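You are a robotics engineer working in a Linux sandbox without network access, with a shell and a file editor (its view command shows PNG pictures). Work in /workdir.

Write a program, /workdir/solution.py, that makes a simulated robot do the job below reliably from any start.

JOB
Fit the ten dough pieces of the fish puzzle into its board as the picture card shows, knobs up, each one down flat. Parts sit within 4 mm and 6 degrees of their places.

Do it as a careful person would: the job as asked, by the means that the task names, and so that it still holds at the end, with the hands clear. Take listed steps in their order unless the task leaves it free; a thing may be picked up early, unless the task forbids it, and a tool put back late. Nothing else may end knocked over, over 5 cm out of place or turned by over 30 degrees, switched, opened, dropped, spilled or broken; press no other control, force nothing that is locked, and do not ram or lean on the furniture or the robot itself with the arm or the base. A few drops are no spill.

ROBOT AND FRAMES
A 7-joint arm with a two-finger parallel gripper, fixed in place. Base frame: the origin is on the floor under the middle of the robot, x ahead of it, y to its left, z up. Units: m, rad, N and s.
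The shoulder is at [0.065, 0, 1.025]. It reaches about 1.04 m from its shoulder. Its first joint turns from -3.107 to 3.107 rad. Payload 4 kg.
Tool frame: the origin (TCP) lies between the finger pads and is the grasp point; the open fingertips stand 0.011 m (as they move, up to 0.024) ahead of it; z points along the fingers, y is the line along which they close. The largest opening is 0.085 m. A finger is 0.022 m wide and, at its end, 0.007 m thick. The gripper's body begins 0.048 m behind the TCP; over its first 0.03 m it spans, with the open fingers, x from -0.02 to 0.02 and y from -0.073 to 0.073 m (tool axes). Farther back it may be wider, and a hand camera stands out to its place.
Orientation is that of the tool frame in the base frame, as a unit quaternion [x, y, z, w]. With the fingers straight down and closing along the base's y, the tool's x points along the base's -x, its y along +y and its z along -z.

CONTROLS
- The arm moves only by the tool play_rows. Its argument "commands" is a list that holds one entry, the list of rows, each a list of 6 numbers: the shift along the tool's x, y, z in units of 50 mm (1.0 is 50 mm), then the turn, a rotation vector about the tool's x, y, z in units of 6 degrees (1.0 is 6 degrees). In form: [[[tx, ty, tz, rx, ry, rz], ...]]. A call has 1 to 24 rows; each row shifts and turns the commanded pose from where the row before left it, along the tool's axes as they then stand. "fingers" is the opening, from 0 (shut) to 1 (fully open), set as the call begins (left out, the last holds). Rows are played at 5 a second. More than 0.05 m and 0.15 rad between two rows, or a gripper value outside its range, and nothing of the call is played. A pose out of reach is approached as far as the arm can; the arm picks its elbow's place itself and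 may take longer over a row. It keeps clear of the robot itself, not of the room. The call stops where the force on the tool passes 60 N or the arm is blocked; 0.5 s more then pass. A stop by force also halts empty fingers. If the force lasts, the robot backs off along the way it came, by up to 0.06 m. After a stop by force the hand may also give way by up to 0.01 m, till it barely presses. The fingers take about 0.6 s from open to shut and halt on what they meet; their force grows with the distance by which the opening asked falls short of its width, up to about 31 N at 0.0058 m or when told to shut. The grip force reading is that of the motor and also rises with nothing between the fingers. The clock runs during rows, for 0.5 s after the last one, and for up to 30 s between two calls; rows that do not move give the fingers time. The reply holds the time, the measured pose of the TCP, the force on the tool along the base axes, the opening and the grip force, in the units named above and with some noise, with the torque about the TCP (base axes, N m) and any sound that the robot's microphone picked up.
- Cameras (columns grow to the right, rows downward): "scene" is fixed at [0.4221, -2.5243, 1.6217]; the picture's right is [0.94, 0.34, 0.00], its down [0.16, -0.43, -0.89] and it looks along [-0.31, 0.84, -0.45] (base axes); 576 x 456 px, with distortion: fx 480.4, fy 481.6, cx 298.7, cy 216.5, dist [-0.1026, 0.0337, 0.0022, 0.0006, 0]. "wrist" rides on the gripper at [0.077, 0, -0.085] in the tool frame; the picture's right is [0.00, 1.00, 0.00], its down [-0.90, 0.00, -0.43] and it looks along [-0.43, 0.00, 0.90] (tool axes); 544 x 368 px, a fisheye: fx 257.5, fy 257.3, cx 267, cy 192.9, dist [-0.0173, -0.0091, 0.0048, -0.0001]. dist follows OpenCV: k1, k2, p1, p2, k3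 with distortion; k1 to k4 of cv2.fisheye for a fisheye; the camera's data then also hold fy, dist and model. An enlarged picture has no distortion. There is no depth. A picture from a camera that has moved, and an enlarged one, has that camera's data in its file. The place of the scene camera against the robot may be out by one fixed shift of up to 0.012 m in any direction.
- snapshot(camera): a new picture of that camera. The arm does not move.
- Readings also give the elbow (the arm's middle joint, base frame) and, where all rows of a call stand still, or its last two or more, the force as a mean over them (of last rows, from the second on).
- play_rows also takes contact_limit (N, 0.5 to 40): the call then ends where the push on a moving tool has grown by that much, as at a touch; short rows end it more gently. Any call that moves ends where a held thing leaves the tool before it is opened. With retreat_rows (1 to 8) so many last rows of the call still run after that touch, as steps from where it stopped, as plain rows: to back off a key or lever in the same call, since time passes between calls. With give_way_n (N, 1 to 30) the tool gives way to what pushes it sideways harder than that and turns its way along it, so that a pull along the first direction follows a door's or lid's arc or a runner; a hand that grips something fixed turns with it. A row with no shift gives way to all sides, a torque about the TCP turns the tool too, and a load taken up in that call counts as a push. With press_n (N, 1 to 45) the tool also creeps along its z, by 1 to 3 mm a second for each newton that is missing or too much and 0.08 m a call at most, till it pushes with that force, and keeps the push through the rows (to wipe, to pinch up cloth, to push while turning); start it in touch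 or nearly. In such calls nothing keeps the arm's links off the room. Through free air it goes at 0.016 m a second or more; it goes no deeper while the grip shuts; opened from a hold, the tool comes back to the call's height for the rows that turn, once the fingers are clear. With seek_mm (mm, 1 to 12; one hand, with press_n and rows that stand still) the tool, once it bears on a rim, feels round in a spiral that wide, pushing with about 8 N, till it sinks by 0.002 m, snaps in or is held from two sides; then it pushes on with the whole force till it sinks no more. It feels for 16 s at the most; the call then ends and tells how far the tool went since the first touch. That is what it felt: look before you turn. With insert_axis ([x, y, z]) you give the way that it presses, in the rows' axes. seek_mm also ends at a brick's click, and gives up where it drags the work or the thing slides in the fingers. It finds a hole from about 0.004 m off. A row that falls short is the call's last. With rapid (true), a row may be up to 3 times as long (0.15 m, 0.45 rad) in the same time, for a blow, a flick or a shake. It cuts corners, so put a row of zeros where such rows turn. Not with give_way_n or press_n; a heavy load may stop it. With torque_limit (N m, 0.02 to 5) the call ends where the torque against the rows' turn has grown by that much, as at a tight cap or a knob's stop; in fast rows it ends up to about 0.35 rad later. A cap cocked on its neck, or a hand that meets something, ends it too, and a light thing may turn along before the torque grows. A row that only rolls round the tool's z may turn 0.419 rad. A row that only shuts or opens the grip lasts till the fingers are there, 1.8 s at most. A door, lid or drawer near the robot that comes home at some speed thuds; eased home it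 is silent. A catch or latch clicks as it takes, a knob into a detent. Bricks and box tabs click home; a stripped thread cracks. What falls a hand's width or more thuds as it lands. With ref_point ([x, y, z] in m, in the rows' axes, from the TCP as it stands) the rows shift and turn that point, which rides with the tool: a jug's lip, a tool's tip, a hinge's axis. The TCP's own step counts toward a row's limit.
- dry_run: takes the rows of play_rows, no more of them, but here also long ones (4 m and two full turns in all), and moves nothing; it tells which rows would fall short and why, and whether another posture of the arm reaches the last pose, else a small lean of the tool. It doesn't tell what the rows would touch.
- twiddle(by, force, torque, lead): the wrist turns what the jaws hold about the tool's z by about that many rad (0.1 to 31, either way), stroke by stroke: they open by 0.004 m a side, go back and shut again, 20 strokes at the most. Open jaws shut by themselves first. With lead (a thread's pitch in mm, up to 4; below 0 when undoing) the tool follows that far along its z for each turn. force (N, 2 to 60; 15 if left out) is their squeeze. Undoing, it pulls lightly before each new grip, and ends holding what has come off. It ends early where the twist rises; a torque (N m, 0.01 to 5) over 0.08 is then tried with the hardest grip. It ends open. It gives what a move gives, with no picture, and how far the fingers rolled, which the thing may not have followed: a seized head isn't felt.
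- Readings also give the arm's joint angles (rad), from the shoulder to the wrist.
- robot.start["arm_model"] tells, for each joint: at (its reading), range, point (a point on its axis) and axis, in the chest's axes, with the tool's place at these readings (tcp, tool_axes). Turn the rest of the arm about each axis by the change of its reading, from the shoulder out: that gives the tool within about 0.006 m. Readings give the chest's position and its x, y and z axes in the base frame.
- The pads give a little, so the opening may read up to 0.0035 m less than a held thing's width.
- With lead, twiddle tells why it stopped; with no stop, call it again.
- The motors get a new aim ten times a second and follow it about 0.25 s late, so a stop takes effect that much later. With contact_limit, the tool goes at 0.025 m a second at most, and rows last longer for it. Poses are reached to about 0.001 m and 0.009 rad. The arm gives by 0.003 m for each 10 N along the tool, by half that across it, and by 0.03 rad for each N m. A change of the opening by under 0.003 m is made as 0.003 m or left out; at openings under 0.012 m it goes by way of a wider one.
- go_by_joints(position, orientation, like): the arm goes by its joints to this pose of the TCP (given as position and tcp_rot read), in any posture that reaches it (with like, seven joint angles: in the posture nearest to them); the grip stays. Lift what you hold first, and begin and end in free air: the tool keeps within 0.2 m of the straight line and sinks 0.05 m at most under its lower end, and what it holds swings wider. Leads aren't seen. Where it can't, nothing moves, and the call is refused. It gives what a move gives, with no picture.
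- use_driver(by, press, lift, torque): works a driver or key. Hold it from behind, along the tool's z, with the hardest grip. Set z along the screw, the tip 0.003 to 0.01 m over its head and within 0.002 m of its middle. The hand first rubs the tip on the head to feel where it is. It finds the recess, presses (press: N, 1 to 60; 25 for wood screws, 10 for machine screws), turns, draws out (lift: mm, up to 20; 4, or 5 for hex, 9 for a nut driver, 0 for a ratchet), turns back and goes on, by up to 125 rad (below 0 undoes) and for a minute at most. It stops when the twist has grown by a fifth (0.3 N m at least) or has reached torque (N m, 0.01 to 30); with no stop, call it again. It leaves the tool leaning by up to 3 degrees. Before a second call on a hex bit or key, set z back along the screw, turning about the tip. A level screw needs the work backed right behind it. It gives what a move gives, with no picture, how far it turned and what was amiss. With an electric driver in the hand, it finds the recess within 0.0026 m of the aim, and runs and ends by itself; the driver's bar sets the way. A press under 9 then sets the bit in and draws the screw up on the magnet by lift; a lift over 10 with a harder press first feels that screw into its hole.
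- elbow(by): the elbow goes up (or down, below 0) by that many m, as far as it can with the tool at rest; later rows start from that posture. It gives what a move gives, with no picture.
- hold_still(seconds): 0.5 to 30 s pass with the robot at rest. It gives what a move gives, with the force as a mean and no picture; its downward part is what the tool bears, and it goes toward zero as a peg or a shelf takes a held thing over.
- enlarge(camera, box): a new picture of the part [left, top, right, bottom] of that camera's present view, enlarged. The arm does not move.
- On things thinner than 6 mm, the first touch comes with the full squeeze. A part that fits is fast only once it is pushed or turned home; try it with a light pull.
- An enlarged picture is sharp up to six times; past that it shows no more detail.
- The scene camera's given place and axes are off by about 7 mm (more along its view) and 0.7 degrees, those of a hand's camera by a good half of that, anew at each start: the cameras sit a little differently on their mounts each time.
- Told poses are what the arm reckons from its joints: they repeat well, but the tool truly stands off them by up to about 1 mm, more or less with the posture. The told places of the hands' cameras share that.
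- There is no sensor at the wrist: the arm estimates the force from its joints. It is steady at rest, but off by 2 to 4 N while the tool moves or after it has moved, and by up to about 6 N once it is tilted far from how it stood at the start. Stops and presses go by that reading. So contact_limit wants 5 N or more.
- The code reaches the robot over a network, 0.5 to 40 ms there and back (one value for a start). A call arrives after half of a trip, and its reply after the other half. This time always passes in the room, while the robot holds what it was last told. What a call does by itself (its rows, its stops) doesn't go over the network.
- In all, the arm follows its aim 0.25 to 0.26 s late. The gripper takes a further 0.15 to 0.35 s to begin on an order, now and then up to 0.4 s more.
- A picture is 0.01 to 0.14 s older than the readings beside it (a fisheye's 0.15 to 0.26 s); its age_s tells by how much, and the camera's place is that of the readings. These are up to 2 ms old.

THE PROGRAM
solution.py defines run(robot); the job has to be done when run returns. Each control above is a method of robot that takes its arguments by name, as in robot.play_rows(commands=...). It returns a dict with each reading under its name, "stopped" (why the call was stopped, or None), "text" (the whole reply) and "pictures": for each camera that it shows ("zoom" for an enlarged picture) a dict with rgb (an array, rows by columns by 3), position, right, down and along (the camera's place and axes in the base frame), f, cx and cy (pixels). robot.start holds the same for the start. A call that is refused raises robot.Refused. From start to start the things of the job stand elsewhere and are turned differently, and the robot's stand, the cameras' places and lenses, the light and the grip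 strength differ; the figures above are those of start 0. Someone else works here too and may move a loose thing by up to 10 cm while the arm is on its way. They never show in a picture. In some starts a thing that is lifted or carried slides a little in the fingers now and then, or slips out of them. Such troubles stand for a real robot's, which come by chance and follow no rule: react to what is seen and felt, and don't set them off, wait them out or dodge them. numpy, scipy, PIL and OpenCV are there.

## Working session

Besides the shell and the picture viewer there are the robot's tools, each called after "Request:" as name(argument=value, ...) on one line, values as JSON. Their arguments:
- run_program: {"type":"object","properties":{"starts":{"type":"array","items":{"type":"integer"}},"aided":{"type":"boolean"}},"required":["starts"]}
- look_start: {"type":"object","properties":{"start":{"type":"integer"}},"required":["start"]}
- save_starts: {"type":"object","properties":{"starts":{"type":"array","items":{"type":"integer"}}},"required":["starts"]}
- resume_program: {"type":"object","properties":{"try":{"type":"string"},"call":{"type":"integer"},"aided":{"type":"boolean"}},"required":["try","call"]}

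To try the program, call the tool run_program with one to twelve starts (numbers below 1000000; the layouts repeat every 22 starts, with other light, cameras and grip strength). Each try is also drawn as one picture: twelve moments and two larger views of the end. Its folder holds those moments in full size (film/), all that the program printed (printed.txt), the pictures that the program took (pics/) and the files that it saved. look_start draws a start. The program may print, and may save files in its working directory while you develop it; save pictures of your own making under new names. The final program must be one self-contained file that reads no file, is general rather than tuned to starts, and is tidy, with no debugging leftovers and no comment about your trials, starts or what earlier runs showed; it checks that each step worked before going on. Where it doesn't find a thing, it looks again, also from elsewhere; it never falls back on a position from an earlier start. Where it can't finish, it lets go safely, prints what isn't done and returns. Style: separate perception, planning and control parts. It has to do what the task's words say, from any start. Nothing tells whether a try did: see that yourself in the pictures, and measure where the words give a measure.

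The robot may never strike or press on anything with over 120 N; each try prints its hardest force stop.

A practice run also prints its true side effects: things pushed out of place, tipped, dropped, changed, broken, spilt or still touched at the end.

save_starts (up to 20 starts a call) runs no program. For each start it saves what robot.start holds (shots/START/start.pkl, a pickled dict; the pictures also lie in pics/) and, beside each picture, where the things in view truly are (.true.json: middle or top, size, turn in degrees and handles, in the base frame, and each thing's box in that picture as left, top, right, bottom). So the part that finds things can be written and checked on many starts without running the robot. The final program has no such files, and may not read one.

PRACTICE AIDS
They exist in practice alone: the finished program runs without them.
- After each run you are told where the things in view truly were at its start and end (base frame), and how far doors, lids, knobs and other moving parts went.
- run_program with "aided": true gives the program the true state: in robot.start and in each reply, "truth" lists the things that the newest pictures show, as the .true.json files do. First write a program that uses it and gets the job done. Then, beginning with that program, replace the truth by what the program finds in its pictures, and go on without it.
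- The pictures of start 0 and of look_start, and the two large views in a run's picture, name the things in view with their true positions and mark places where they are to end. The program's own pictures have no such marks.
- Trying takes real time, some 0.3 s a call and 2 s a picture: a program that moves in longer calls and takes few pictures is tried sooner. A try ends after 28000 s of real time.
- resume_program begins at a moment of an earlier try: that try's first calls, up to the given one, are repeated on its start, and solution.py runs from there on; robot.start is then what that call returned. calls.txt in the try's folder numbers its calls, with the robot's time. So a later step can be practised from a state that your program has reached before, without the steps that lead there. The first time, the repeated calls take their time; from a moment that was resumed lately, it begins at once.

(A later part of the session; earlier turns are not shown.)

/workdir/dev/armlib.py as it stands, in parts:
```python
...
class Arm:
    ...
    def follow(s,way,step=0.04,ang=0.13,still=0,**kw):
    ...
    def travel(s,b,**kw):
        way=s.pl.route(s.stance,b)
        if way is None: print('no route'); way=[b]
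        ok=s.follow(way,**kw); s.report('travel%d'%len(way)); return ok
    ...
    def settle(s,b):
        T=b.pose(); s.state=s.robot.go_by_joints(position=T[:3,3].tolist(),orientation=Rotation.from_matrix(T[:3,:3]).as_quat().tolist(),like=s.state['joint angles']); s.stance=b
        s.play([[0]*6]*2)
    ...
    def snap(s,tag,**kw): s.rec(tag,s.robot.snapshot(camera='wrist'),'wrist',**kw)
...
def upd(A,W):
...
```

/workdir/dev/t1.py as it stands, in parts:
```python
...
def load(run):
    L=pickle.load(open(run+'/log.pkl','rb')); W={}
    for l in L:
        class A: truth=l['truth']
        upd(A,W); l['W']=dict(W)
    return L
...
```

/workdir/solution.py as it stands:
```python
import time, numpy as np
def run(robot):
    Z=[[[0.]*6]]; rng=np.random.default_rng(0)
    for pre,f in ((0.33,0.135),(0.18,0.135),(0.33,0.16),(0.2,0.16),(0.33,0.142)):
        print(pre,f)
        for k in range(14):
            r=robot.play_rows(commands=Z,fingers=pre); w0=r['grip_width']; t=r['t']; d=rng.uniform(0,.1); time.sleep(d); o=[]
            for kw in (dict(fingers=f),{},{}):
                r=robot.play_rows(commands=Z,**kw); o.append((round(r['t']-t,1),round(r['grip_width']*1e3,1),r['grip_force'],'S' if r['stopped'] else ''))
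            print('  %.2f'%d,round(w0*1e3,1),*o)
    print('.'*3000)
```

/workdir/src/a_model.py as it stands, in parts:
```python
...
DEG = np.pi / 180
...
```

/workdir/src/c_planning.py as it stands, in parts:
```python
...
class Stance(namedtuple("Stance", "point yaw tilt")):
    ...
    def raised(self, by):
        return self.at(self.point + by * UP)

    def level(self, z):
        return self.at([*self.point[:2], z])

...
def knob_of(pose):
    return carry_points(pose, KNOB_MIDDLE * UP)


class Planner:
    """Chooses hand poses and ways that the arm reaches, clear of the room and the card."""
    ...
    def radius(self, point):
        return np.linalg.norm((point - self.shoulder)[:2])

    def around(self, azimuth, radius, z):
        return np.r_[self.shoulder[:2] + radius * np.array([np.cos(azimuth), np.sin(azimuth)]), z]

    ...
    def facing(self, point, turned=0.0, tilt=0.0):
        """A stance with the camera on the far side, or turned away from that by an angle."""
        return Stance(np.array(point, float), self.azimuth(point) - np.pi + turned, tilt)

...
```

```bash
cd /workdir; cat dev/e7.py; cut -c1-200 runs/012_start0/printed.txt | head -60; tail -25 runs/013_start0/solution.py | cut -c1-250;  cut -c1-200 runs/013_start0/printed.txt | head -60
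```

```text
def run(robot):
    np.set_printoptions(suppress=True,linewidth=200)
    pl=Planner(robot.start); A=Arm(robot,pl); W={}
    g=lambda:(round(A.state['t'],1),round(A.state['grip_width']*1e3,1),A.state['grip_force'])
    try:
        A.travel(pl.facing(pl.around(45*DEG,0.52,1.1),0,0.4),still=2); A.snap('over'); upd(A,W)
        n=0
        for f,i in ((0.143,1),(0.13,2),(0.118,4),(0.105,6)):
          for tilt in (0,16,32):
            for deep in (0,0.003):
                a=pl.facing(knob_of(W[i]),(40 if n%2 else -30)*DEG,tilt*DEG).raised(-deep); n+=1
                A.follow([A.stance.level(0.81)]); A.follow([a.level(0.81)],fingers=0.33); A.settle(a.raised(0.02)); A.follow([a],step=0.012,still=2)
                A.zoom('open',W[i][:3,3]+0.01*UP,0.06,i=i); upd(A,W); T0=W[i]
                A.play([[0]*6],fingers=f); o=[g()]; A.play([[0]*6]*3); o.append(g()); A.zoom('shut',W[i][:3,3]+0.01*UP,0.06,i=i)
                ok=A.follow([a.raised(0.008)],step=0.004); o.append(g())
                if ok:
                    ok=A.follow([a.raised(0.045),a.raised(0.045)._replace(yaw=a.yaw+0.6),a.raised(0.045),a.raised(0.004)],step=0.02,ang=0.08,still=2); o.append(g())
                if ok:
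                    A.zoom('lift',W[i][:3,3]+0.014*UP,0.06,i=i); upd(A,W); e=np.round(difference(W[i],T0)*[1e3,1e3,1e3,57,57,57],0),W[i,'t']['tilt']
                    A.follow([a],step=0.002)
                else: e=None
                print(f,i,tilt,deep,o,e)
                A.play([[0]*6],fingers=0.33); A.play([[0]*6]*2); A.zoom('rel',W[i][:3,3]+0.01*UP,0.06,i=i); upd(A,W)
    finally:
        pickle.dump(A.log,open('log.pkl','wb'))
  travel1 err [-0.  -0.5  0.3] [-0.1 -0.1 -0.1] q [ 1.13  0.22  0.46  1.48 -0.14  1.07  0.13] elbow drop 0.002 g 0.0851 0.1 F [-1.9, -1.6, -0.1]
   STOP stopped in row 1: the held thing left the tool; th
0.143 1 0 0 [(14.1, 12.3, 0.1), (15.2, 12.3, 0.7), (16.1, 12.3, 0.5), (21.2, 12.3, 0.8)] (array([ 1., -1.,  2.,  0.,  0., -4.]), 0)
   STOP stopped in row 1: the held thing left the tool; th
0.143 1 0 0.003 [(32.7, 11.9, 0.6), (33.8, 12.3, 1.0), (34.7, 12.3, 0.2), (39.8, 12.3, 0.6)] (array([ 0.,  0.,  0.,  0.,  0., -1.]), 0)
0.143 1 16 0 [(50.7, 12.9, 0.4), (51.8, 12.9, 0.3), (52.7, 12.9, 0.4), (57.8, 12.9, 1.3)] (array([0., 0., 4., 0., 0., 0.]), 1)
0.143 1 16 0.003 [(68.3, 12.9, 0.2), (69.4, 12.9, 0.1), (70.3, 12.3, 0.1), (75.4, 12.9, 0.5)] (array([0., 0., 0., 0., 0., 0.]), 0)
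0.143 1 32 0 [(86.4, 12.9, 0.3), (87.5, 12.9, 0.2), (88.4, 12.9, 0.2), (93.5, 12.9, 0.0)] (array([ 1., -0.,  0.,  0.,  0.,  1.]), 0)
0.143 1 32 0.003 [(104.3, 12.3, 1.7), (105.4, 11.9, 1.4), (106.4, 11.9, 1.1), (111.5, 11.9, 1.2)] (array([0., 0., 3., 0., 0., 0.]), 0)
0.13 2 0 0 [(122.7, 12.3, 6.4), (123.8, 11.9, 4.1), (124.7, 11.9, 4.0), (129.8, 11.5, 3.4)] (array([0., 0., 3., 0., 0., 0.]), 1)
0.13 2 0 0.003 [(140.5, 12.9, 4.7), (141.6, 11.9, 3.4), (142.6, 11.9, 3.4), (147.7, 11.9, 3.3)] (array([ 1., -1.,  3.,  0.,  0.,  1.]), 0)
0.13 2 16 0 [(158.4, 12.3, 6.4), (159.5, 11.5, 4.5), (160.5, 11.5, 3.7), (165.6, 11.5, 4.1)] (array([-1.,  0.,  3.,  0.,  0.,  0.]), 0)
0.13 2 16 0.003 [(176.6, 12.3, 5.0), (177.7, 11.9, 3.2), (178.6, 11.9, 3.7), (183.7, 11.9, 3.5)] (array([1., 0., 4., 0., 0., 0.]), 1)
0.13 2 32 0 [(194.7, 12.9, 7.1), (195.8, 11.9, 4.8), (196.7, 11.5, 4.3), (201.8, 11.5, 4.2)] (array([ 1., -0.,  4.,  0.,  0., -1.]), 0)
0.13 2 32 0.003 [(212.9, 12.3, 5.7), (214.1, 11.9, 4.4), (215.0, 11.9, 3.2), (220.1, 11.9, 3.4)] (array([0., 0., 4., 0., 0., 0.]), 0)
0.118 4 0 0 [(232.2, 11.5, 5.4), (233.3, 11.5, 5.4), (234.2, 11.5, 5.7), (239.3, 11.5, 5.0)] (array([-1.,  1.,  3.,  0.,  0.,  0.]), 1)
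0.118 4 0 0.003 [(249.9, 12.3, 8.5), (251.5, 11.5, 3.2), (252.4, 11.5, 3.1), (257.5, 11.9, 3.8)] (array([ 0., -1.,  4.,  0.,  0.,  0.]), 0)
   STOP stopped in row 3: the held thing left the tool; th
   STOP stopped in row 2: the held thing left the tool; th
0.118 4 16 0 [(268.5, 11.9, 8.3), (270.0, 12.3, 5.3), (271.6, 9.5, 0.1)] None
0.118 4 16 0.003 [(281.3, 11.9, 7.1), (283.1, 10.5, 1.5), (284.0, 10.9, 2.0), (289.1, 10.9, 1.8)] (array([ 1., -1.,  3.,  0.,  0.,  0.]), 0)
   STOP stopped in row 1: the held thing left the tool; th
0.118 4 32 0 [(300.9, 11.9, 6.5), (302.0, 11.2, 3.7), (302.9, 10.9, 3.2), (308.0, 10.9, 3.4)] (array([0., 0., 5., 0., 0., 0.]), 0)
0.118 4 32 0.003 [(319.1, 10.9, 7.7), (320.1, 10.1, 5.7), (321.2, 10.1, 5.6), (326.3, 10.1, 5.9)] (array([0., 1., 3., 0., 0., 0.]), 0)
0.105 6 0 0 [(337.5, 10.9, 5.7), (338.6, 10.9, 6.1), (339.6, 10.9, 5.9), (344.7, 10.9, 6.0)] (array([ 1., -2.,  4.,  0.,  0., -1.]), 0)
   STOP stopped in row 3: the held thing left the tool; th
   STOP stopped in row 2: the held thing left the tool; th
0.105 6 0 0.003 [(355.3, 11.5, 10.5), (356.8, 11.2, 2.8), (358.6, 13.3, 1.0)] None
   STOP stopped in row 3: the held thing left the tool; th
0.105 6 16 0 [(368.1, 10.9, 11.5), (369.4, 9.1, 1.4), (370.3, 9.1, 1.1), (375.4, 9.1, 0.8)] (array([ -4.,  -1.,   3.,   0.,   0., -42.]), 2)
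0.105 6 16 0.003 [(386.0, 9.5, 3.2), (387.1, 9.1, 2.1), (388.0, 9.1, 1.3), (393.1, 9.1, 1.3)] (array([ 1., -1.,  3.,  0.,  0., 22.]), 0)
   STOP stopped in row 1: the held thing left the tool; th
0.105 6 32 0 [(404.7, 8.4, 0.6), (405.8, 8.8, 1.0), (406.8, 8.4, 0.1), (411.9, 8.4, 0.7)] (array([ -1.,  -2.,   0.,   0.,   0., -37.]), 1)
0.105 6 32 0.003 [(423.4, 8.4, 5.0), (424.6, 7.7, 3.6), (425.5, 7.7, 2.9), (430.6, 7.7, 2.6)] (array([ 1., -2.,  4.,  0.,  0., 48.]), 1)
    return T
SIZES=np.array([[0.062,0.093],[0.056,0.058],[0.056,0.064],[0.056,0.062],[0.056,0.064],[0.047,0.09],[0.05,0.055],[0.044,0.06],[0.066,0.042],[0.054,0.042]])
def upd(A,W):
    for t in A.truth or []:
        if t['name']=='puzzle board': W['board']=truth_pose(t)
        if t['name']=='puzzle piece':
            k=min(range(10),key=lambda i:abs(SIZES[i]-t['size'][:2]).sum()); c=[i for i in range(10) if abs(SIZES[i]-t['size'][:2]).sum()<0.0005]
            if len(c)>1:
                if all(i in W for i in c): k=min(c,key=lambda i:np.linalg.norm(W[i][:2,3]-t['centre'][:2]))
                else: k=[i for i in c if i not in W][0]
            W[k]=truth_pose(t,PIECES[k]); W[k,'t']=t
import time
def run(robot):
    np.set_printoptions(suppress=True,linewidth=200)
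    pl=Planner(robot.start); A=Arm(robot,pl); W={}
    r=robot.snapshot(camera='wrist'); print(list(r),r['text'][:200])
    r=robot.dry_run(commands=[[[0]*6]]); print(list(r),r['text'][:200])
    A.follow([A.stance.at([0.35,0.3,1.0])])
    for f0,f in ((0.33,0.143),(0.33,0.143),(0.33,0.13),(0.33,0.118),(0.18,0.135),(0.18,0.135)):
        A.play([[0]*6],fingers=0.5); A.play([[0]*6],fingers=f0); A.play([[0]*6]*2); t0=A.state['t']
        A.play([[0,0,0.02,0,0,0]],fingers=f); print(f0,f,round(A.state['t']-t0,2),A.state['grip_width'],A.state['grip_force'])
        for k in range(16):
            A.rec('f%g_%g'%(f0,f),robot.enlarge(camera='wrist',box=[220,200,320,300]),'zoom'); time.sleep(0.06)
        A.play([[0]*6]); print('   ',round(A.state['t']-t0,2),A.state['grip_width'])
    pickle.dump(A.log,open('log.pkl','wb'))
['stopped', 'text', 'taken', 'truth', 'pictures'] taken
['stopped', 'text', 'every row is in reach', 'truth', 'pictures'] every row is in reach
0.33 0.143 1.2 0.0123 0.0
    3.1 0.0123
0.33 0.143 1.2 0.0129 0.1
    3.0 0.0129
0.33 0.13 1.3 0.0109 0.0
    3.1 0.0109
0.33 0.118 1.2 0.0091 0.0
    3.1 0.0091
0.18 0.135 1.2 0.0112 0.1
    3.0 0.0112
0.18 0.135 1.2 0.0112 0.1
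    3.1 0.0112
```

```bash
cd /workdir; cat > dev/e9.py <<'EOF'
import time
def run(robot):
    np.set_printoptions(precision=1,suppress=True,linewidth=200)
    pl=Planner(robot.start); A=Arm(robot,pl); W={}; rng=np.random.default_rng(int(abs(robot.start['position'][0])*1e5)); Z=[[0.]*6]
    def call(rows,**kw):
        t0=A.state['t']; A.state=robot.play_rows(commands=[rows],**kw); s=A.state
        return '%.1f/%.1f/%.1f%s'%(s['t']-t0,s['grip_width']*1e3,s['grip_force'],'S' if s['stopped'] else '')
    A.report=lambda t:None
    A.travel(pl.facing(pl.around(45*DEG,0.52,1.1),0,0.4),still=2); A.snap('over'); upd(A,W)
    n=int(rng.integers(len(PLANS)))
    for i in range(10):
        if i not in W or not 0.4<pl.radius(W[i][:3,3])<0.76: continue
        a=pl.facing(knob_of(W[i]),0,16*DEG); A.follow([A.stance.level(0.83)]); A.follow([a.level(0.83)],fingers=0.33); A.follow([a.raised(0.02)]); A.settle(a.raised(0.02)); A.follow([a],step=0.01)
        name,plan=PLANS[n%len(PLANS)]; n+=1
        for k in range(REPEAT):
            o=[]; time.sleep(rng.uniform(0,.1))
            for step in plan:
                if isinstance(step,float): time.sleep(step)
                else: o.append(call(Z*step[0],**({} if step[1] is None else dict(fingers=step[1]))))
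            f=A.state['grip_force']; print(name,i,k,*o); call(Z,fingers=0.33)
            if f<1.8: break
    print('.'*10)
EOF
cat > /tmp/p.py <<'EOF'
REPEAT=6
PLANS=[('A',[(1,0.135),3.,(1,None),(3,None)]),('B',[(1,0.135),(3,None),(3,None)]),('C',[(14,0.135),(3,None)])]
EOF
cat src/a_model.py src/b1_view.py src/c_planning.py dev/armlib.py /tmp/p.py dev/e9.py > solution.py
```

```text
(no output)
```

Request:
run_program(starts=[1,3], aided=true)

```text
start 1: the program ran to its end; ended at 206 s after 138 calls; force stops 0; side effects: none; picture: runs/017_start1/film.png
truly, at the start (base frame, m): puzzle board middle [0.439, 0.486, 0.738], turned -40.0 degrees; puzzle piece middle [0.577, 0.261, 0.747], turned 6.0 degrees; puzzle piece middle [0.248, 0.331, 0.747], turned 46.0 degrees; puzzle piece middle [0.665, 0.348, 0.747], turned 70.0 degrees; puzzle piece middle [0.43, 0.788, 0.747], turned 71.0 degrees; puzzle piece middle [0.353, 0.295, 0.747], turned 100.0 degrees; puzzle piece middle [0.184, 0.41, 0.747], turned -125.0 degrees; puzzle piece middle [0.467, 0.114, 0.747], turned -101.0 degrees; puzzle piece middle [0.155, 0.551, 0.747], turned -84.0 degrees; puzzle piece middle [0.614, 0.137, 0.747], turned -8.0 degrees; puzzle piece middle [0.105, 0.485, 0.747], turned -139.0 degrees
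truly, at the end (base frame, m): puzzle board middle [0.439, 0.486, 0.738], turned -40.0 degrees; puzzle piece middle [0.578, 0.261, 0.747], turned 7.0 degrees; puzzle piece middle [0.248, 0.331, 0.747], turned 46.0 degrees; puzzle piece middle [0.665, 0.348, 0.747], turned 69.0 degrees; puzzle piece middle [0.43, 0.788, 0.747], turned 71.0 degrees; puzzle piece middle [0.353, 0.295, 0.747], turned 100.0 degrees; puzzle piece middle [0.184, 0.411, 0.747], turned -125.0 degrees; puzzle piece middle [0.467, 0.116, 0.747], turned -102.0 degrees; puzzle piece middle [0.157, 0.55, 0.747], turned -84.0 degrees; puzzle piece middle [0.614, 0.137, 0.747], turned -8.0 degrees; puzzle piece middle [0.104, 0.485, 0.747], turned -139.0 degrees
truly, parts that move: mini oven door turns from 0 (shut) to 88 (open) degrees: -0 at the start, -0 to -0 on the way, -0 at the end
A 0 0 1.1/13.2/5.9 3.8/12.3/2.5 1.1/12.1/2.6
A 0 1 1.2/12.8/6.0 3.7/12.1/2.9 1.1/12.1/3.1
A 0 2 1.0/13.2/4.5 3.7/12.3/2.5 1.1/12.3/1.9
A 0 3 1.2/12.8/5.2 3.7/12.1/2.9 1.2/12.1/2.9
A 0 4 1.1/12.8/5.4 3.8/12.1/3.3 1.1/12.1/3.2
A 0 5 1.1/13.2/4.0 3.5/12.1/1.9S 1.1/12.1/1.4
B 2 0 1.2/13.2/3.2 1.6/21.1/0.2 0.5/12.1/0.8S
C 4 0 4.2/15.2/0.1 0.5/12.1/0.7S
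A 5 0 1.2/13.2/5.3 3.7/12.3/2.0 1.1/12.3/2.1
A 5 1 1.0/13.2/5.4 3.7/12.3/2.9 1.1/12.3/2.5
A 5 2 1.2/13.2/5.5 3.7/12.3/3.0 1.1/12.3/3.5
A 5 3 1.2/13.2/4.3 3.5/12.3/1.6S 1.1/12.1/1.7
B 6 0 2.1/12.3/1.0 1.6/14.3/2.4S 1.2/11.7/0.1
C 7 0 3.8/12.3/1.6 1.1/12.3/2.0
C 7 1 3.7/12.3/2.6 1.2/12.3/2.7
C 7 2 3.7/20.9/0.1S 1.1/11.2/0.4
A 8 0 1.2/12.8/4.4 3.7/12.3/2.8 1.1/12.3/2.7
A 8 1 1.2/12.3/4.2 3.7/12.1/3.2 1.1/12.1/3.0
A 8 2 1.2/12.8/3.4 3.4/11.7/1.1S 1.2/11.7/0.5
B 9 0 1.1/12.8/2.8 1.1/12.3/2.7 1.1/12.3/1.9
B 9 1 1.1/12.8/5.1 1.1/12.1/3.2 1.1/12.1/3.0
B 9 2 1.2/12.3/5.2 1.1/12.1/3.8 1.1/12.1/3.0
B 9 3 1.2/12.8/3.5 1.8/18.7/2.5S 1.1/12.1/1.0
..........

start 3: the program ran to its end; ended at 298 s after 186 calls; force stops 0; side effects: none; picture: runs/017_start3/film.png
truly, at the start (base frame, m): puzzle board middle [0.448, 0.428, 0.738], turned -43.0 degrees; puzzle piece middle [0.683, 0.2, 0.747], turned 110.0 degrees; puzzle piece middle [0.205, 0.418, 0.747], turned 116.0 degrees; puzzle piece middle [0.544, 0.109, 0.747], turned -32.0 degrees; puzzle piece middle [0.219, 0.738, 0.747], turned -114.0 degrees; puzzle piece middle [0.374, 0.223, 0.747], turned 7.0 degrees; puzzle piece middle [0.182, 0.619, 0.747], turned -59.0 degrees; puzzle piece middle [0.718, 0.426, 0.747], turned -52.0 degrees; puzzle piece middle [0.25, 0.516, 0.747], turned -53.0 degrees; puzzle piece middle [0.557, 0.234, 0.747], turned 68.0 degrees; puzzle piece middle [0.112, 0.442, 0.747], turned 22.0 degrees
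truly, at the end (base frame, m): puzzle board middle [0.448, 0.428, 0.738], turned -43.0 degrees; puzzle piece middle [0.683, 0.201, 0.747], turned 109.0 degrees; puzzle piece middle [0.205, 0.419, 0.747], turned 116.0 degrees; puzzle piece middle [0.544, 0.109, 0.747], turned -32.0 degrees; puzzle piece middle [0.219, 0.738, 0.747], turned -115.0 degrees; puzzle piece middle [0.374, 0.223, 0.747], turned 7.0 degrees; puzzle piece middle [0.182, 0.619, 0.747], turned -61.0 degrees; puzzle piece middle [0.308, 0.557, 0.747], turned -49.0 degrees; puzzle piece middle [0.557, 0.234, 0.747], turned 67.0 degrees; puzzle piece middle [0.113, 0.441, 0.747], turned 22.0 degrees
truly, parts that move: mini oven door turns from 0 (shut) to 88 (open) degrees: -0 at the start, -0 to -0 on the way, -0 at the end; top drawer slides from 0 (shut) to 475 (open) mm: 0 at the start, 0 to 0 on the way, 0 at the end
C 0 0 3.8/12.3/3.2 1.1/12.3/3.3
C 0 1 4.0/12.3/2.8 1.1/12.3/2.4
C 0 2 3.8/12.3/1.6 1.1/12.3/2.1
C 0 3 3.8/12.3/2.6 1.1/12.3/2.1
C 0 4 3.5/12.3/2.5 1.1/12.3/2.2
C 0 5 3.7/12.3/1.6 1.1/12.3/1.8
A 1 0 1.2/13.1/3.7 3.7/12.3/1.0 1.1/12.3/2.4
A 1 1 1.2/13.1/3.7 3.7/12.3/2.4 1.1/12.3/2.1
A 1 2 1.4/12.7/3.3 3.7/12.3/2.0 1.2/12.3/2.0
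A 1 3 0.9/13.1/3.4 3.7/12.3/1.7 1.1/12.3/1.7
B 2 0 1.2/13.1/3.3 1.2/12.3/1.4 1.1/12.3/2.2
B 2 1 1.2/13.1/3.5 1.1/12.3/2.2 1.1/12.3/2.0
B 2 2 1.2/13.1/3.6 1.1/12.3/2.7 1.2/12.3/2.3
B 2 3 1.1/13.1/3.2 1.2/12.3/2.8 1.1/12.3/2.3
B 2 4 1.2/13.1/3.9 1.1/12.3/2.4 1.1/12.3/2.3
B 2 5 1.2/13.1/3.3 1.1/12.3/2.0 1.1/12.3/2.1
C 3 0 3.8/12.3/2.3 1.1/12.3/2.0
C 3 1 3.8/12.3/1.8 1.1/12.3/2.4
C 3 2 3.8/12.3/2.7 1.1/12.3/2.0
C 3 3 3.7/12.3/2.2 1.2/12.3/1.6
A 5 0 1.2/13.1/3.9 3.7/12.3/2.2 1.1/12.3/2.2
A 5 1 1.2/13.1/3.9 3.7/12.3/2.2 1.1/12.3/2.1
A 5 2 1.2/13.1/3.3 3.8/12.3/1.5 1.1/12.3/1.9
A 5 3 1.1/13.1/3.6 3.8/12.3/2.0 1.1/12.3/2.2
A 5 4 1.4/13.1/3.5 3.7/12.3/2.6 1.1/12.3/1.9
A 5 5 1.1/13.1/3.9 3.8/12.3/1.7 1.1/12.3/2.3
B 7 0 1.2/11.2/0.0 1.1/11.2/0.1 1.1/11.2/0.0
C 8 0 3.8/12.3/2.1 1.1/12.3/1.8
C 8 1 3.7/12.3/1.8 1.2/12.3/2.4
C 8 2 3.7/12.3/1.9 1.2/12.3/1.8
C 8 3 3.7/12.3/1.6 1.2/12.3/2.5
C 8 4 3.8/12.3/2.5 1.1/12.3/1.9
C 8 5 3.8/12.3/2.1 1.1/12.3/1.5
A 9 0 1.2/13.1/3.8 3.7/12.3/1.9 1.1/12.3/2.0
A 9 1 1.1/12.7/3.5 3.7/12.3/1.8 1.2/12.3/1.8
A 9 2 1.2/13.1/3.6 3.7/12.3/2.5 1.1/12.3/2.0
A 9 3 1.2/12.7/3.9 3.7/12.3/1.5 1.1/12.3/2.6
A 9 4 1.2/12.7/3.2 3.7/12.3/1.7 1.1/12.3/1.7
..........
```

```bash
cd /workdir; cat runs/01[78]*/printed.txt | sort -s -k1,1 | cut -c1-100
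```

```text
..........
..........
A 0 0 1.1/13.2/5.9 3.8/12.3/2.5 1.1/12.1/2.6
A 0 1 1.2/12.8/6.0 3.7/12.1/2.9 1.1/12.1/3.1
A 0 2 1.0/13.2/4.5 3.7/12.3/2.5 1.1/12.3/1.9
A 0 3 1.2/12.8/5.2 3.7/12.1/2.9 1.2/12.1/2.9
A 0 4 1.1/12.8/5.4 3.8/12.1/3.3 1.1/12.1/3.2
A 0 5 1.1/13.2/4.0 3.5/12.1/1.9S 1.1/12.1/1.4
A 5 0 1.2/13.2/5.3 3.7/12.3/2.0 1.1/12.3/2.1
A 5 1 1.0/13.2/5.4 3.7/12.3/2.9 1.1/12.3/2.5
A 5 2 1.2/13.2/5.5 3.7/12.3/3.0 1.1/12.3/3.5
A 5 3 1.2/13.2/4.3 3.5/12.3/1.6S 1.1/12.1/1.7
A 8 0 1.2/12.8/4.4 3.7/12.3/2.8 1.1/12.3/2.7
A 8 1 1.2/12.3/4.2 3.7/12.1/3.2 1.1/12.1/3.0
A 8 2 1.2/12.8/3.4 3.4/11.7/1.1S 1.2/11.7/0.5
A 1 0 1.2/13.1/3.7 3.7/12.3/1.0 1.1/12.3/2.4
A 1 1 1.2/13.1/3.7 3.7/12.3/2.4 1.1/12.3/2.1
A 1 2 1.4/12.7/3.3 3.7/12.3/2.0 1.2/12.3/2.0
A 1 3 0.9/13.1/3.4 3.7/12.3/1.7 1.1/12.3/1.7
A 5 0 1.2/13.1/3.9 3.7/12.3/2.2 1.1/12.3/2.2
A 5 1 1.2/13.1/3.9 3.7/12.3/2.2 1.1/12.3/2.1
A 5 2 1.2/13.1/3.3 3.8/12.3/1.5 1.1/12.3/1.9
A 5 3 1.1/13.1/3.6 3.8/12.3/2.0 1.1/12.3/2.2
A 5 4 1.4/13.1/3.5 3.7/12.3/2.6 1.1/12.3/1.9
A 5 5 1.1/13.1/3.9 3.8/12.3/1.7 1.1/12.3/2.3
A 9 0 1.2/13.1/3.8 3.7/12.3/1.9 1.1/12.3/2.0
A 9 1 1.1/12.7/3.5 3.7/12.3/1.8 1.2/12.3/1.8
A 9 2 1.2/13.1/3.6 3.7/12.3/2.5 1.1/12.3/2.0
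A 9 3 1.2/12.7/3.9 3.7/12.3/1.5 1.1/12.3/2.6
A 9 4 1.2/12.7/3.2 3.7/12.3/1.7 1.1/12.3/1.7
B 2 0 1.2/13.2/3.2 1.6/21.1/0.2 0.5/12.1/0.8S
B 6 0 2.1/12.3/1.0 1.6/14.3/2.4S 1.2/11.7/0.1
B 9 0 1.1/12.8/2.8 1.1/12.3/2.7 1.1/12.3/1.9
B 9 1 1.1/12.8/5.1 1.1/12.1/3.2 1.1/12.1/3.0
B 9 2 1.2/12.3/5.2 1.1/12.1/3.8 1.1/12.1/3.0
B 9 3 1.2/12.8/3.5 1.8/18.7/2.5S 1.1/12.1/1.0
B 2 0 1.2/13.1/3.3 1.2/12.3/1.4 1.1/12.3/2.2
B 2 1 1.2/13.1/3.5 1.1/12.3/2.2 1.1/12.3/2.0
B 2 2 1.2/13.1/3.6 1.1/12.3/2.7 1.2/12.3/2.3
B 2 3 1.1/13.1/3.2 1.2/12.3/2.8 1.1/12.3/2.3
B 2 4 1.2/13.1/3.9 1.1/12.3/2.4 1.1/12.3/2.3
B 2 5 1.2/13.1/3.3 1.1/12.3/2.0 1.1/12.3/2.1
B 7 0 1.2/11.2/0.0 1.1/11.2/0.1 1.1/11.2/0.0
C 4 0 4.2/15.2/0.1 0.5/12.1/0.7S
C 7 0 3.8/12.3/1.6 1.1/12.3/2.0
C 7 1 3.7/12.3/2.6 1.2/12.3/2.7
C 7 2 3.7/20.9/0.1S 1.1/11.2/0.4
C 0 0 3.8/12.3/3.2 1.1/12.3/3.3
C 0 1 4.0/12.3/2.8 1.1/12.3/2.4
C 0 2 3.8/12.3/1.6 1.1/12.3/2.1
C 0 3 3.8/12.3/2.6 1.1/12.3/2.1
C 0 4 3.5/12.3/2.5 1.1/12.3/2.2
C 0 5 3.7/12.3/1.6 1.1/12.3/1.8
C 3 0 3.8/12.3/2.3 1.1/12.3/2.0
C 3 1 3.8/12.3/1.8 1.1/12.3/2.4
C 3 2 3.8/12.3/2.7 1.1/12.3/2.0
C 3 3 3.7/12.3/2.2 1.2/12.3/1.6
C 8 0 3.8/12.3/2.1 1.1/12.3/1.8
C 8 1 3.7/12.3/1.8 1.2/12.3/2.4
C 8 2 3.7/12.3/1.9 1.2/12.3/1.8
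C 8 3 3.7/12.3/1.6 1.2/12.3/2.5
C 8 4 3.8/12.3/2.5 1.1/12.3/1.9
C 8 5 3.8/12.3/2.1 1.1/12.3/1.5
```

```bash
cd /workdir; awk '{printf "%s:%s:%s  ",$1,$2,substr($4,1,4)} END{print ""}' runs/017_start1/calls.txt
```

```text
1:4.8:play  2:4.8:snap  3:6.7:play  4:8.2:play  5:9.1:play  6:9.9:go_b  7:10.8:play  8:11.7:play  9:12.8:play  10:16.6:play  11:17.7:play  12:18.8:play  13:20.0:play  14:23.7:play  15:24.8:play  16:25.9:play  17:26.9:play  18:30.6:play  19:31.7:play  20:32.8:play  21:34.0:play  22:37.7:play  23:38.9:play  24:40.0:play  25:41.1:play  26:44.9:play  27:46.0:play  28:47.1:play  29:48.2:play  30:51.7:play  31:52.8:play  32:54.0:play  33:54.9:play  34:56.3:play  35:57.2:play  36:58.0:go_b  37:58.9:play  38:59.8:play  39:61.0:play  40:62.6:play  41:63.1:play  42:64.2:play  43:65.1:play  44:67.3:play  45:68.2:play  46:69.0:go_b  47:70.0:play  48:70.9:play  49:75.1:play  50:75.6:play  51:76.7:play  52:77.7:play  53:79.5:play  54:80.4:play  55:81.2:go_b  56:82.1:play  57:83.0:play  58:84.2:play  59:87.9:play  60:89.0:play  61:90.1:play  62:91.1:play  63:94.8:play  64:95.9:play  65:97.0:play  66:98.2:play  67:101.9:play  68:103.0:play  69:104.1:play  70:105.3:play  71:108.8:play  72:109.9:play  73:111.0:play  74:111.9:play  75:114.6:play  76:115.5:play  77:116.3:go_b  78:117.2:play  79:118.1:play  80:120.2:play  81:121.8:play  82:123.0:play  83:124.1:play  84:125.1:play  85:128.4:play  86:129.3:play  87:130.1:go_b  88:131.0:play  89:131.9:play  90:135.7:play  91:136.8:play  92:137.9:play  93:141.6:play  94:142.8:play  95:143.9:play  96:147.6:play  97:148.7:play  98:149.8:play  99:150.9:play  100:154.6:play  101:155.5:play  102:156.3:go_b  103:157.2:play  104:158.1:play  105:159.3:play  106:163.0:play  107:164.1:play  108:165.2:play  109:166.4:play  110:170.1:play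  111:171.2:play  112:172.4:play  113:173.6:play  114:177.0:play  115:178.2:play  116:179.3:play  117:180.2:play  118:184.0:play  119:184.9:play  120:185.9:go_b  121:186.8:play  122:187.7:play  123:188.8:play  124:189.9:play  125:191.0:play  126:192.2:play  127:193.3:play  128:194.4:play  129:195.5:play  130:196.6:play  131:197.8:play  132:198.9:play  133:200.0:play  134:201.1:play  135:202.3:play  136:204.1:play  137:205.2:play  138:206.3:play  
```

```bash
cd /workdir; cat > solution.py <<'EOF'
import time,pickle,numpy as np
def run(robot):
    ims=[]
    for k in range(30):
        r=robot.enlarge(camera='wrist',box=[215,190,325,300]); p=r['pictures']['zoom']; ims.append((k*0.1,p['age_s'],p['rgb'])); time.sleep(0.09)
    r=robot.play_rows(commands=[[[0.]*6]]); print(r['t'],r['grip_width'],r['grip_force'],r['stopped'])
    pickle.dump(ims,open('ims.pkl','wb'))
EOF
```

```text
(no output)
```

Request:
resume_program(try="017_start1", call=29, aided=true)

```text
start 1: the program ran to its end; ended at 52 s after 31 calls; force stops 0; side effects: fish head is still touched; picture: runs/018_start1/film.png
truly, at the start (base frame, m): puzzle board middle [0.439, 0.486, 0.738], turned -40.0 degrees; puzzle piece middle [0.577, 0.261, 0.747], turned 6.0 degrees; puzzle piece middle [0.248, 0.331, 0.747], turned 46.0 degrees; puzzle piece middle [0.665, 0.348, 0.747], turned 70.0 degrees; puzzle piece middle [0.43, 0.788, 0.747], turned 71.0 degrees; puzzle piece middle [0.353, 0.295, 0.747], turned 100.0 degrees; puzzle piece middle [0.184, 0.41, 0.747], turned -125.0 degrees; puzzle piece middle [0.467, 0.114, 0.747], turned -101.0 degrees; puzzle piece middle [0.155, 0.551, 0.747], turned -84.0 degrees; puzzle piece middle [0.614, 0.137, 0.747], turned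 -8.0 degrees; puzzle piece middle [0.105, 0.485, 0.747], turned -139.0 degrees
truly, at the end (base frame, m): puzzle board middle [0.439, 0.486, 0.738], turned -40.0 degrees; puzzle piece middle [0.578, 0.261, 0.747], turned 7.0 degrees; puzzle piece middle [0.248, 0.331, 0.747], turned 46.0 degrees; puzzle piece middle [0.665, 0.348, 0.747], turned 70.0 degrees; puzzle piece middle [0.43, 0.788, 0.747], turned 71.0 degrees; puzzle piece middle [0.353, 0.295, 0.747], turned 100.0 degrees; puzzle piece middle [0.184, 0.41, 0.747], turned -125.0 degrees; puzzle piece middle [0.467, 0.114, 0.747], turned -101.0 degrees; puzzle piece middle [0.155, 0.551, 0.747], turned -84.0 degrees; puzzle piece middle [0.614, 0.137, 0.747], turned -8.0 degrees; puzzle piece middle [0.105, 0.485, 0.747], turned -139.0 degrees; picture card middle [0.628, 0.641, 0.858], turned -43.0 degrees
52.0 0.0117 2.0 stopped in row 1: the held thing left the tool; the commanded pose is now the measured one
```

```bash
cd /workdir; cat > dev/film.py <<'EOF'
import pickle,sys,cv2,numpy as np
L=pickle.load(open(sys.argv[1]+'/ims.pkl','rb')); ims=[]
for t,a,im in L:
    im=cv2.resize(np.uint8(np.clip(im*1.5,0,255)),(200,200),interpolation=cv2.INTER_AREA); cv2.putText(im,'%.2f'%(t-a),(3,15),0,.5,(255,255,255),2); ims.append(im)
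while len(ims)%8: ims.append(ims[0]*0)
cv2.imwrite('pics/m.png',np.vstack([np.hstack(ims[r:r+8]) for r in range(0,len(ims),8)])[...,::-1])
EOF
python dev/film.py runs/018_start1
```

```text
(no output)
```

View /workdir/pics/m.png

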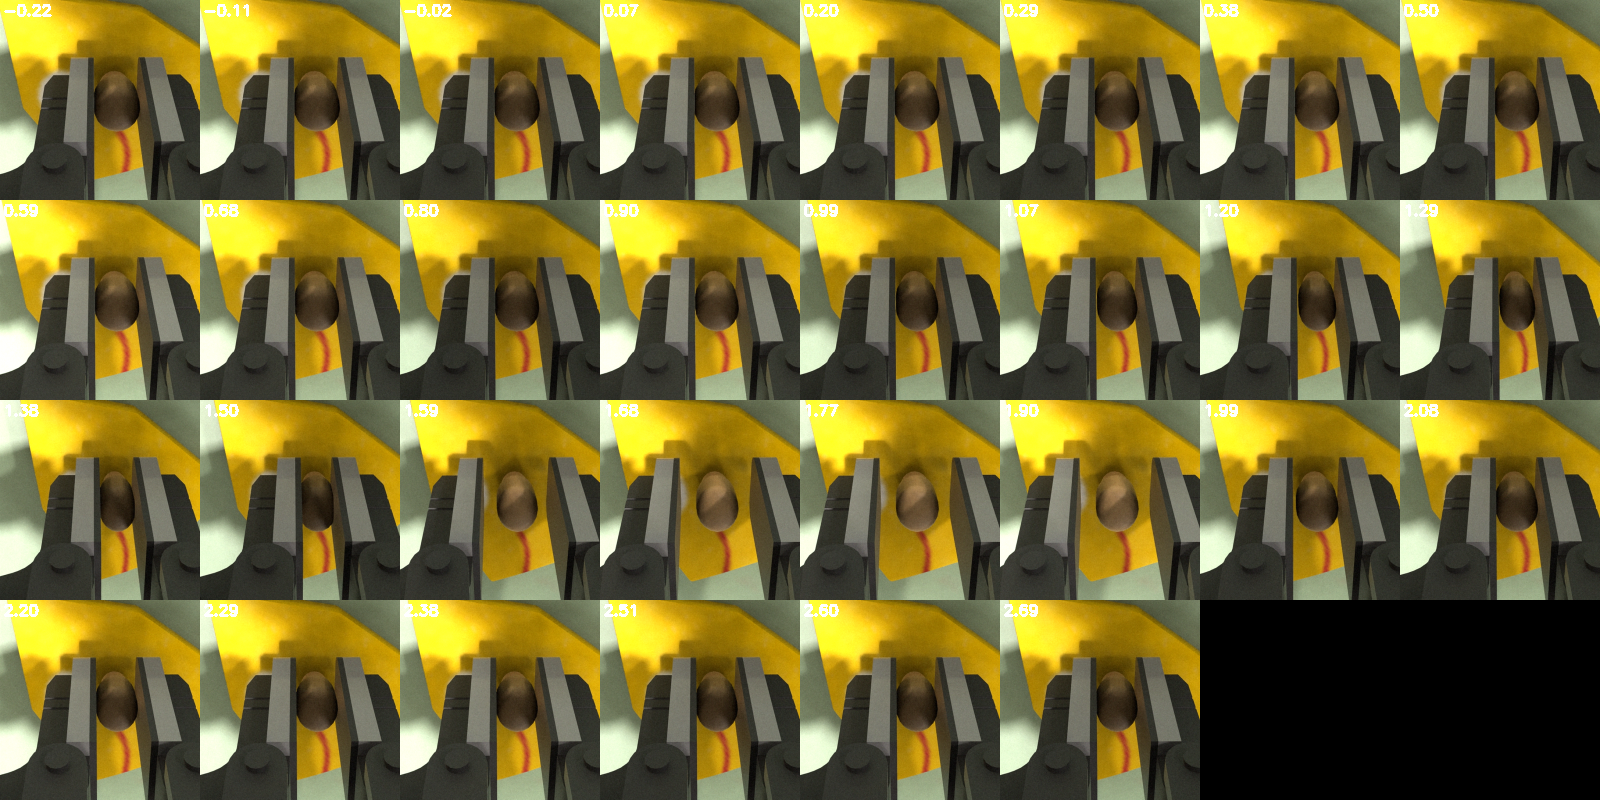

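```bash
cd /workdir; cat > dev/e9.py <<'EOF'
import time
def run(robot):
    np.set_printoptions(precision=1,suppress=True,linewidth=200)
    pl=Planner(robot.start); A=Arm(robot,pl); W={}; rng=np.random.default_rng(int(abs(robot.start['position'][0])*1e5)); Z=[[0.]*6]; out=open('out.txt','w')
    def call(rows,**kw):
        t0=A.state['t']; A.state=robot.play_rows(commands=[rows],**kw); s=A.state
        return '%.1f/%.1f/%.1f%s'%(s['t']-t0,s['grip_width']*1e3,s['grip_force'],'S' if s['stopped'] else '')
    A.report=lambda t:None
    o=[]
    for f in FREE: call(Z,fingers=0.33); o.append('%g:%s'%(f,call(Z,fingers=f)))
    print('free',*o,call(Z,fingers=0),call(Z),file=out); call(Z,fingers=1)
    A.travel(pl.facing(pl.around(45*DEG,0.52,1.1),0,0.4),still=2); A.snap('over'); upd(A,W)
    n=int(rng.integers(len(PLANS)))
    for i in range(10):
        if i not in W or not 0.4<pl.radius(W[i][:3,3])<0.76: continue
        a=pl.facing(knob_of(W[i]),0,16*DEG); A.follow([A.stance.level(0.83)]); A.follow([a.level(0.83)],fingers=0.33); A.follow([a.raised(0.02)]); A.settle(a.raised(0.02)); A.follow([a],step=0.01)
        name,plan=PLANS[n%len(PLANS)]; n+=1
        for k in range(REPEAT):
            o=[]; time.sleep(rng.uniform(0,.1))
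            for step in plan:
                if isinstance(step,float): time.sleep(step)
                else: o.append(call(Z*step[0] if isinstance(step[0],int) else step[0],**({} if step[1] is None else dict(fingers=step[1]))))
            print(name,i,k,*o,file=out); call(Z,fingers=0.33)
            if 'S' in ''.join(o): break
    out.close()
EOF
cat > /tmp/p.py <<'EOF'
REPEAT=3
FREE=(0.11,0.12,0.128,0.135,0.142,0.15)
PLANS=[('%.3f'%f,[(1,f)]+[(1,None)]*5) for f in FREE]
EOF
cat src/a_model.py src/b1_view.py src/c_planning.py dev/armlib.py /tmp/p.py dev/e9.py > solution.py
```

```text
(no output)
```

Request:
run_program(starts=[3,4,5,6,7], aided=true)

```text
start 3: the program ran to its end; ended at 215 s after 219 calls; force stops 0; side effects: none; picture: runs/019_start3/film.png
truly, at the start (base frame, m): puzzle board middle [0.448, 0.428, 0.738], turned -43.0 degrees; puzzle piece middle [0.683, 0.2, 0.747], turned 110.0 degrees; puzzle piece middle [0.205, 0.418, 0.747], turned 116.0 degrees; puzzle piece middle [0.544, 0.109, 0.747], turned -32.0 degrees; puzzle piece middle [0.219, 0.738, 0.747], turned -114.0 degrees; puzzle piece middle [0.374, 0.223, 0.747], turned 7.0 degrees; puzzle piece middle [0.182, 0.619, 0.747], turned -59.0 degrees; puzzle piece middle [0.718, 0.426, 0.747], turned -52.0 degrees; puzzle piece middle [0.25, 0.516, 0.747], turned -53.0 degrees; puzzle piece middle [0.557, 0.234, 0.747], turned 68.0 degrees; puzzle piece middle [0.112, 0.442, 0.747], turned 22.0 degrees
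truly, at the end (base frame, m): puzzle board middle [0.448, 0.428, 0.738], turned -43.0 degrees; puzzle piece middle [0.205, 0.419, 0.747], turned 116.0 degrees; puzzle piece middle [0.543, 0.109, 0.747], turned -32.0 degrees; puzzle piece middle [0.22, 0.737, 0.747], turned -114.0 degrees; puzzle piece middle [0.374, 0.223, 0.747], turned 7.0 degrees; puzzle piece middle [0.182, 0.619, 0.747], turned -60.0 degrees; puzzle piece middle [0.251, 0.516, 0.747], turned -53.0 degrees; puzzle piece middle [0.557, 0.235, 0.747], turned 68.0 degrees; puzzle piece middle [0.113, 0.441, 0.747], turned 22.0 degrees
truly, parts that move: mini oven door turns from 0 (shut) to 88 (open) degrees: -0 at the start, -0 to -0 on the way, -0 at the end; top drawer slides from 0 (shut) to 475 (open) mm: 0 at the start, 0 to 0 on the way, 0 at the end

start 4: the program ran to its end; ended at 217 s after 218 calls; force stops 0; side effects: none; picture: runs/019_start4/film.png
truly, at the start (base frame, m): puzzle board middle [0.527, 0.379, 0.738], turned -49.0 degrees; puzzle piece middle [0.737, 0.216, 0.747], turned -64.0 degrees; puzzle piece middle [0.338, 0.282, 0.747], turned 103.0 degrees; puzzle piece middle [0.53, 0.07, 0.747], turned -162.0 degrees; puzzle piece middle [0.372, 0.67, 0.747], turned 55.0 degrees; puzzle piece middle [0.444, 0.168, 0.747], turned -35.0 degrees; puzzle piece middle [0.359, 0.532, 0.747], turned 140.0 degrees; puzzle piece middle [0.667, 0.021, 0.747], turned 113.0 degrees; puzzle piece middle [0.284, 0.565, 0.747], turned -37.0 degrees; puzzle piece middle [0.583, 0.133, 0.747], turned 147.0 degrees; puzzle piece middle [0.249, 0.437, 0.747], turned 35.0 degrees
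truly, at the end (base frame, m): puzzle board middle [0.527, 0.379, 0.738], turned -49.0 degrees; puzzle piece middle [0.737, 0.216, 0.747], turned -65.0 degrees; puzzle piece middle [0.338, 0.282, 0.747], turned 103.0 degrees; puzzle piece middle [0.53, 0.07, 0.747], turned -162.0 degrees; puzzle piece middle [0.371, 0.67, 0.747], turned 54.0 degrees; puzzle piece middle [0.444, 0.168, 0.747], turned -33.0 degrees; puzzle piece middle [0.359, 0.532, 0.747], turned 140.0 degrees; puzzle piece middle [0.667, 0.02, 0.747], turned 113.0 degrees; puzzle piece middle [0.284, 0.565, 0.747], turned -36.0 degrees; puzzle piece middle [0.583, 0.133, 0.747], turned 147.0 degrees; puzzle piece middle [0.249, 0.436, 0.747], turned 34.0 degrees
truly, parts that move: mini oven door turns from 0 (shut) to 88 (open) degrees: -0 at the start, -0 to -0 on the way, -0 at the end

start 5: the program ran to its end; ended at 217 s after 212 calls; force stops 0; side effects: none; picture: runs/019_start5/film.png
truly, at the start (base frame, m): puzzle board middle [0.409, 0.431, 0.738], turned -39.0 degrees; puzzle piece middle [0.687, 0.291, 0.747], turned 32.0 degrees; puzzle piece middle [0.256, 0.311, 0.747], turned -154.0 degrees; puzzle piece middle [0.618, 0.132, 0.747], turned 147.0 degrees; puzzle piece middle [0.221, 0.674, 0.747], turned 41.0 degrees; puzzle piece middle [0.466, 0.073, 0.747], turned -111.0 degrees; puzzle piece middle [0.233, 0.548, 0.747], turned -53.0 degrees; puzzle piece middle [0.522, 0.187, 0.747], turned -25.0 degrees; puzzle piece middle [0.164, 0.42, 0.747], turned -148.0 degrees; puzzle piece middle [0.34, 0.227, 0.747], turned -60.0 degrees; puzzle piece middle [0.035, 0.512, 0.747], turned -44.0 degrees
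truly, at the end (base frame, m): puzzle board middle [0.409, 0.431, 0.738], turned -39.0 degrees; puzzle piece middle [0.687, 0.29, 0.747], turned 30.0 degrees; puzzle piece middle [0.256, 0.311, 0.747], turned -154.0 degrees; puzzle piece middle [0.222, 0.674, 0.747], turned 42.0 degrees; puzzle piece middle [0.466, 0.073, 0.747], turned -112.0 degrees; puzzle piece middle [0.233, 0.546, 0.747], turned -53.0 degrees; puzzle piece middle [0.522, 0.187, 0.747], turned -25.0 degrees; puzzle piece middle [0.166, 0.42, 0.747], turned -148.0 degrees; puzzle piece middle [0.34, 0.227, 0.747], turned -60.0 degrees; puzzle piece middle [0.035, 0.512, 0.747], turned -45.0 degrees
truly, parts that move: mini oven door turns from 0 (shut) to 88 (open) degrees: -0 at the start, -0 to -0 on the way, -0 at the end; top drawer slides from 0 (shut) to 475 (open) mm: 0 at the start, 0 to 0 on the way, 0 at the end

start 6: the program ran to its end; ended at 238 s after 232 calls; force stops 0; side effects: none; picture: runs/019_start6/film.png
truly, at the start (base frame, m): puzzle board middle [0.491, 0.424, 0.738], turned -43.0 degrees; puzzle piece middle [0.616, 0.219, 0.747], turned 117.0 degrees; puzzle piece middle [0.325, 0.316, 0.747], turned -142.0 degrees; puzzle piece middle [0.576, 0.034, 0.747], turned 97.0 degrees; puzzle piece middle [0.391, 0.656, 0.747], turned 138.0 degrees; puzzle piece middle [0.431, 0.216, 0.747], turned 147.0 degrees; puzzle piece middle [0.276, 0.626, 0.747], turned 180.0 degrees; puzzle piece middle [0.472, 0.132, 0.747], turned 71.0 degrees; puzzle piece middle [0.247, 0.258, 0.747], turned 17.0 degrees; puzzle piece middle [0.659, 0.125, 0.747], turned 124.0 degrees; puzzle piece middle [0.212, 0.434, 0.747], turned -30.0 degrees
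truly, at the end (base frame, m): puzzle board middle [0.491, 0.424, 0.738], turned -43.0 degrees; puzzle piece middle [0.616, 0.219, 0.747], turned 117.0 degrees; puzzle piece middle [0.324, 0.316, 0.747], turned -145.0 degrees; puzzle piece middle [0.576, 0.034, 0.747], turned 97.0 degrees; puzzle piece middle [0.392, 0.656, 0.747], turned 139.0 degrees; puzzle piece middle [0.341, 0.215, 0.747], turned 146.0 degrees; puzzle piece middle [0.277, 0.626, 0.747], turned 180.0 degrees; puzzle piece middle [0.471, 0.13, 0.747], turned 71.0 degrees; puzzle piece middle [0.247, 0.258, 0.747], turned 17.0 degrees; puzzle piece middle [0.659, 0.125, 0.747], turned 123.0 degrees; puzzle piece middle [0.213, 0.434, 0.747], turned -32.0 degrees
truly, parts that move: mini oven door turns from 0 (shut) to 88 (open) degrees: -0 at the start, -0 to -0 on the way, -0 at the end

start 7: the program ran to its end; ended at 242 s after 238 calls; force stops 0; side effects: none; picture: runs/019_start7/film.png
truly, at the start (base frame, m): puzzle board middle [0.517, 0.386, 0.738], turned -45.0 degrees; puzzle piece middle [0.773, 0.268, 0.747], turned 106.0 degrees; puzzle piece middle [0.407, 0.206, 0.747], turned -114.0 degrees; puzzle piece middle [0.558, 0.067, 0.747], turned 64.0 degrees; puzzle piece middle [0.466, 0.628, 0.747], turned 42.0 degrees; puzzle piece middle [0.663, 0.134, 0.747], turned 6.0 degrees; puzzle piece middle [0.288, 0.542, 0.747], turned -48.0 degrees; puzzle piece middle [0.237, 0.459, 0.747], turned 35.0 degrees; puzzle piece middle [0.477, 0.102, 0.747], turned 34.0 degrees; puzzle piece middle [0.347, 0.646, 0.747], turned -86.0 degrees
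truly, at the end (base frame, m): puzzle board middle [0.517, 0.386, 0.738], turned -45.0 degrees; puzzle piece middle [0.773, 0.269, 0.747], turned 107.0 degrees; puzzle piece middle [0.407, 0.207, 0.747], turned -113.0 degrees; puzzle piece middle [0.558, 0.067, 0.747], turned 64.0 degrees; puzzle piece middle [0.466, 0.628, 0.747], turned 42.0 degrees; puzzle piece middle [0.662, 0.134, 0.747], turned 8.0 degrees; puzzle piece middle [0.288, 0.542, 0.747], turned -48.0 degrees; puzzle piece middle [0.235, 0.459, 0.747], turned 34.0 degrees; puzzle piece middle [0.476, 0.102, 0.747], turned 35.0 degrees; puzzle piece middle [0.346, 0.646, 0.747], turned -86.0 degrees; picture card middle [0.744, 0.537, 0.858], turned -44.0 degrees
truly, parts that move: mini oven door turns from 0 (shut) to 88 (open) degrees: -0 at the start, -0 to -0 on the way, -0 at the end; top drawer slides from 0 (shut) to 475 (open) mm: 0 at the start, 0 to 0 on the way, 0 at the end; second drawer slides from 0 (shut) to 475 (open) mm: 0 at the start, 0 to 0 on the way, 0 at the end
```

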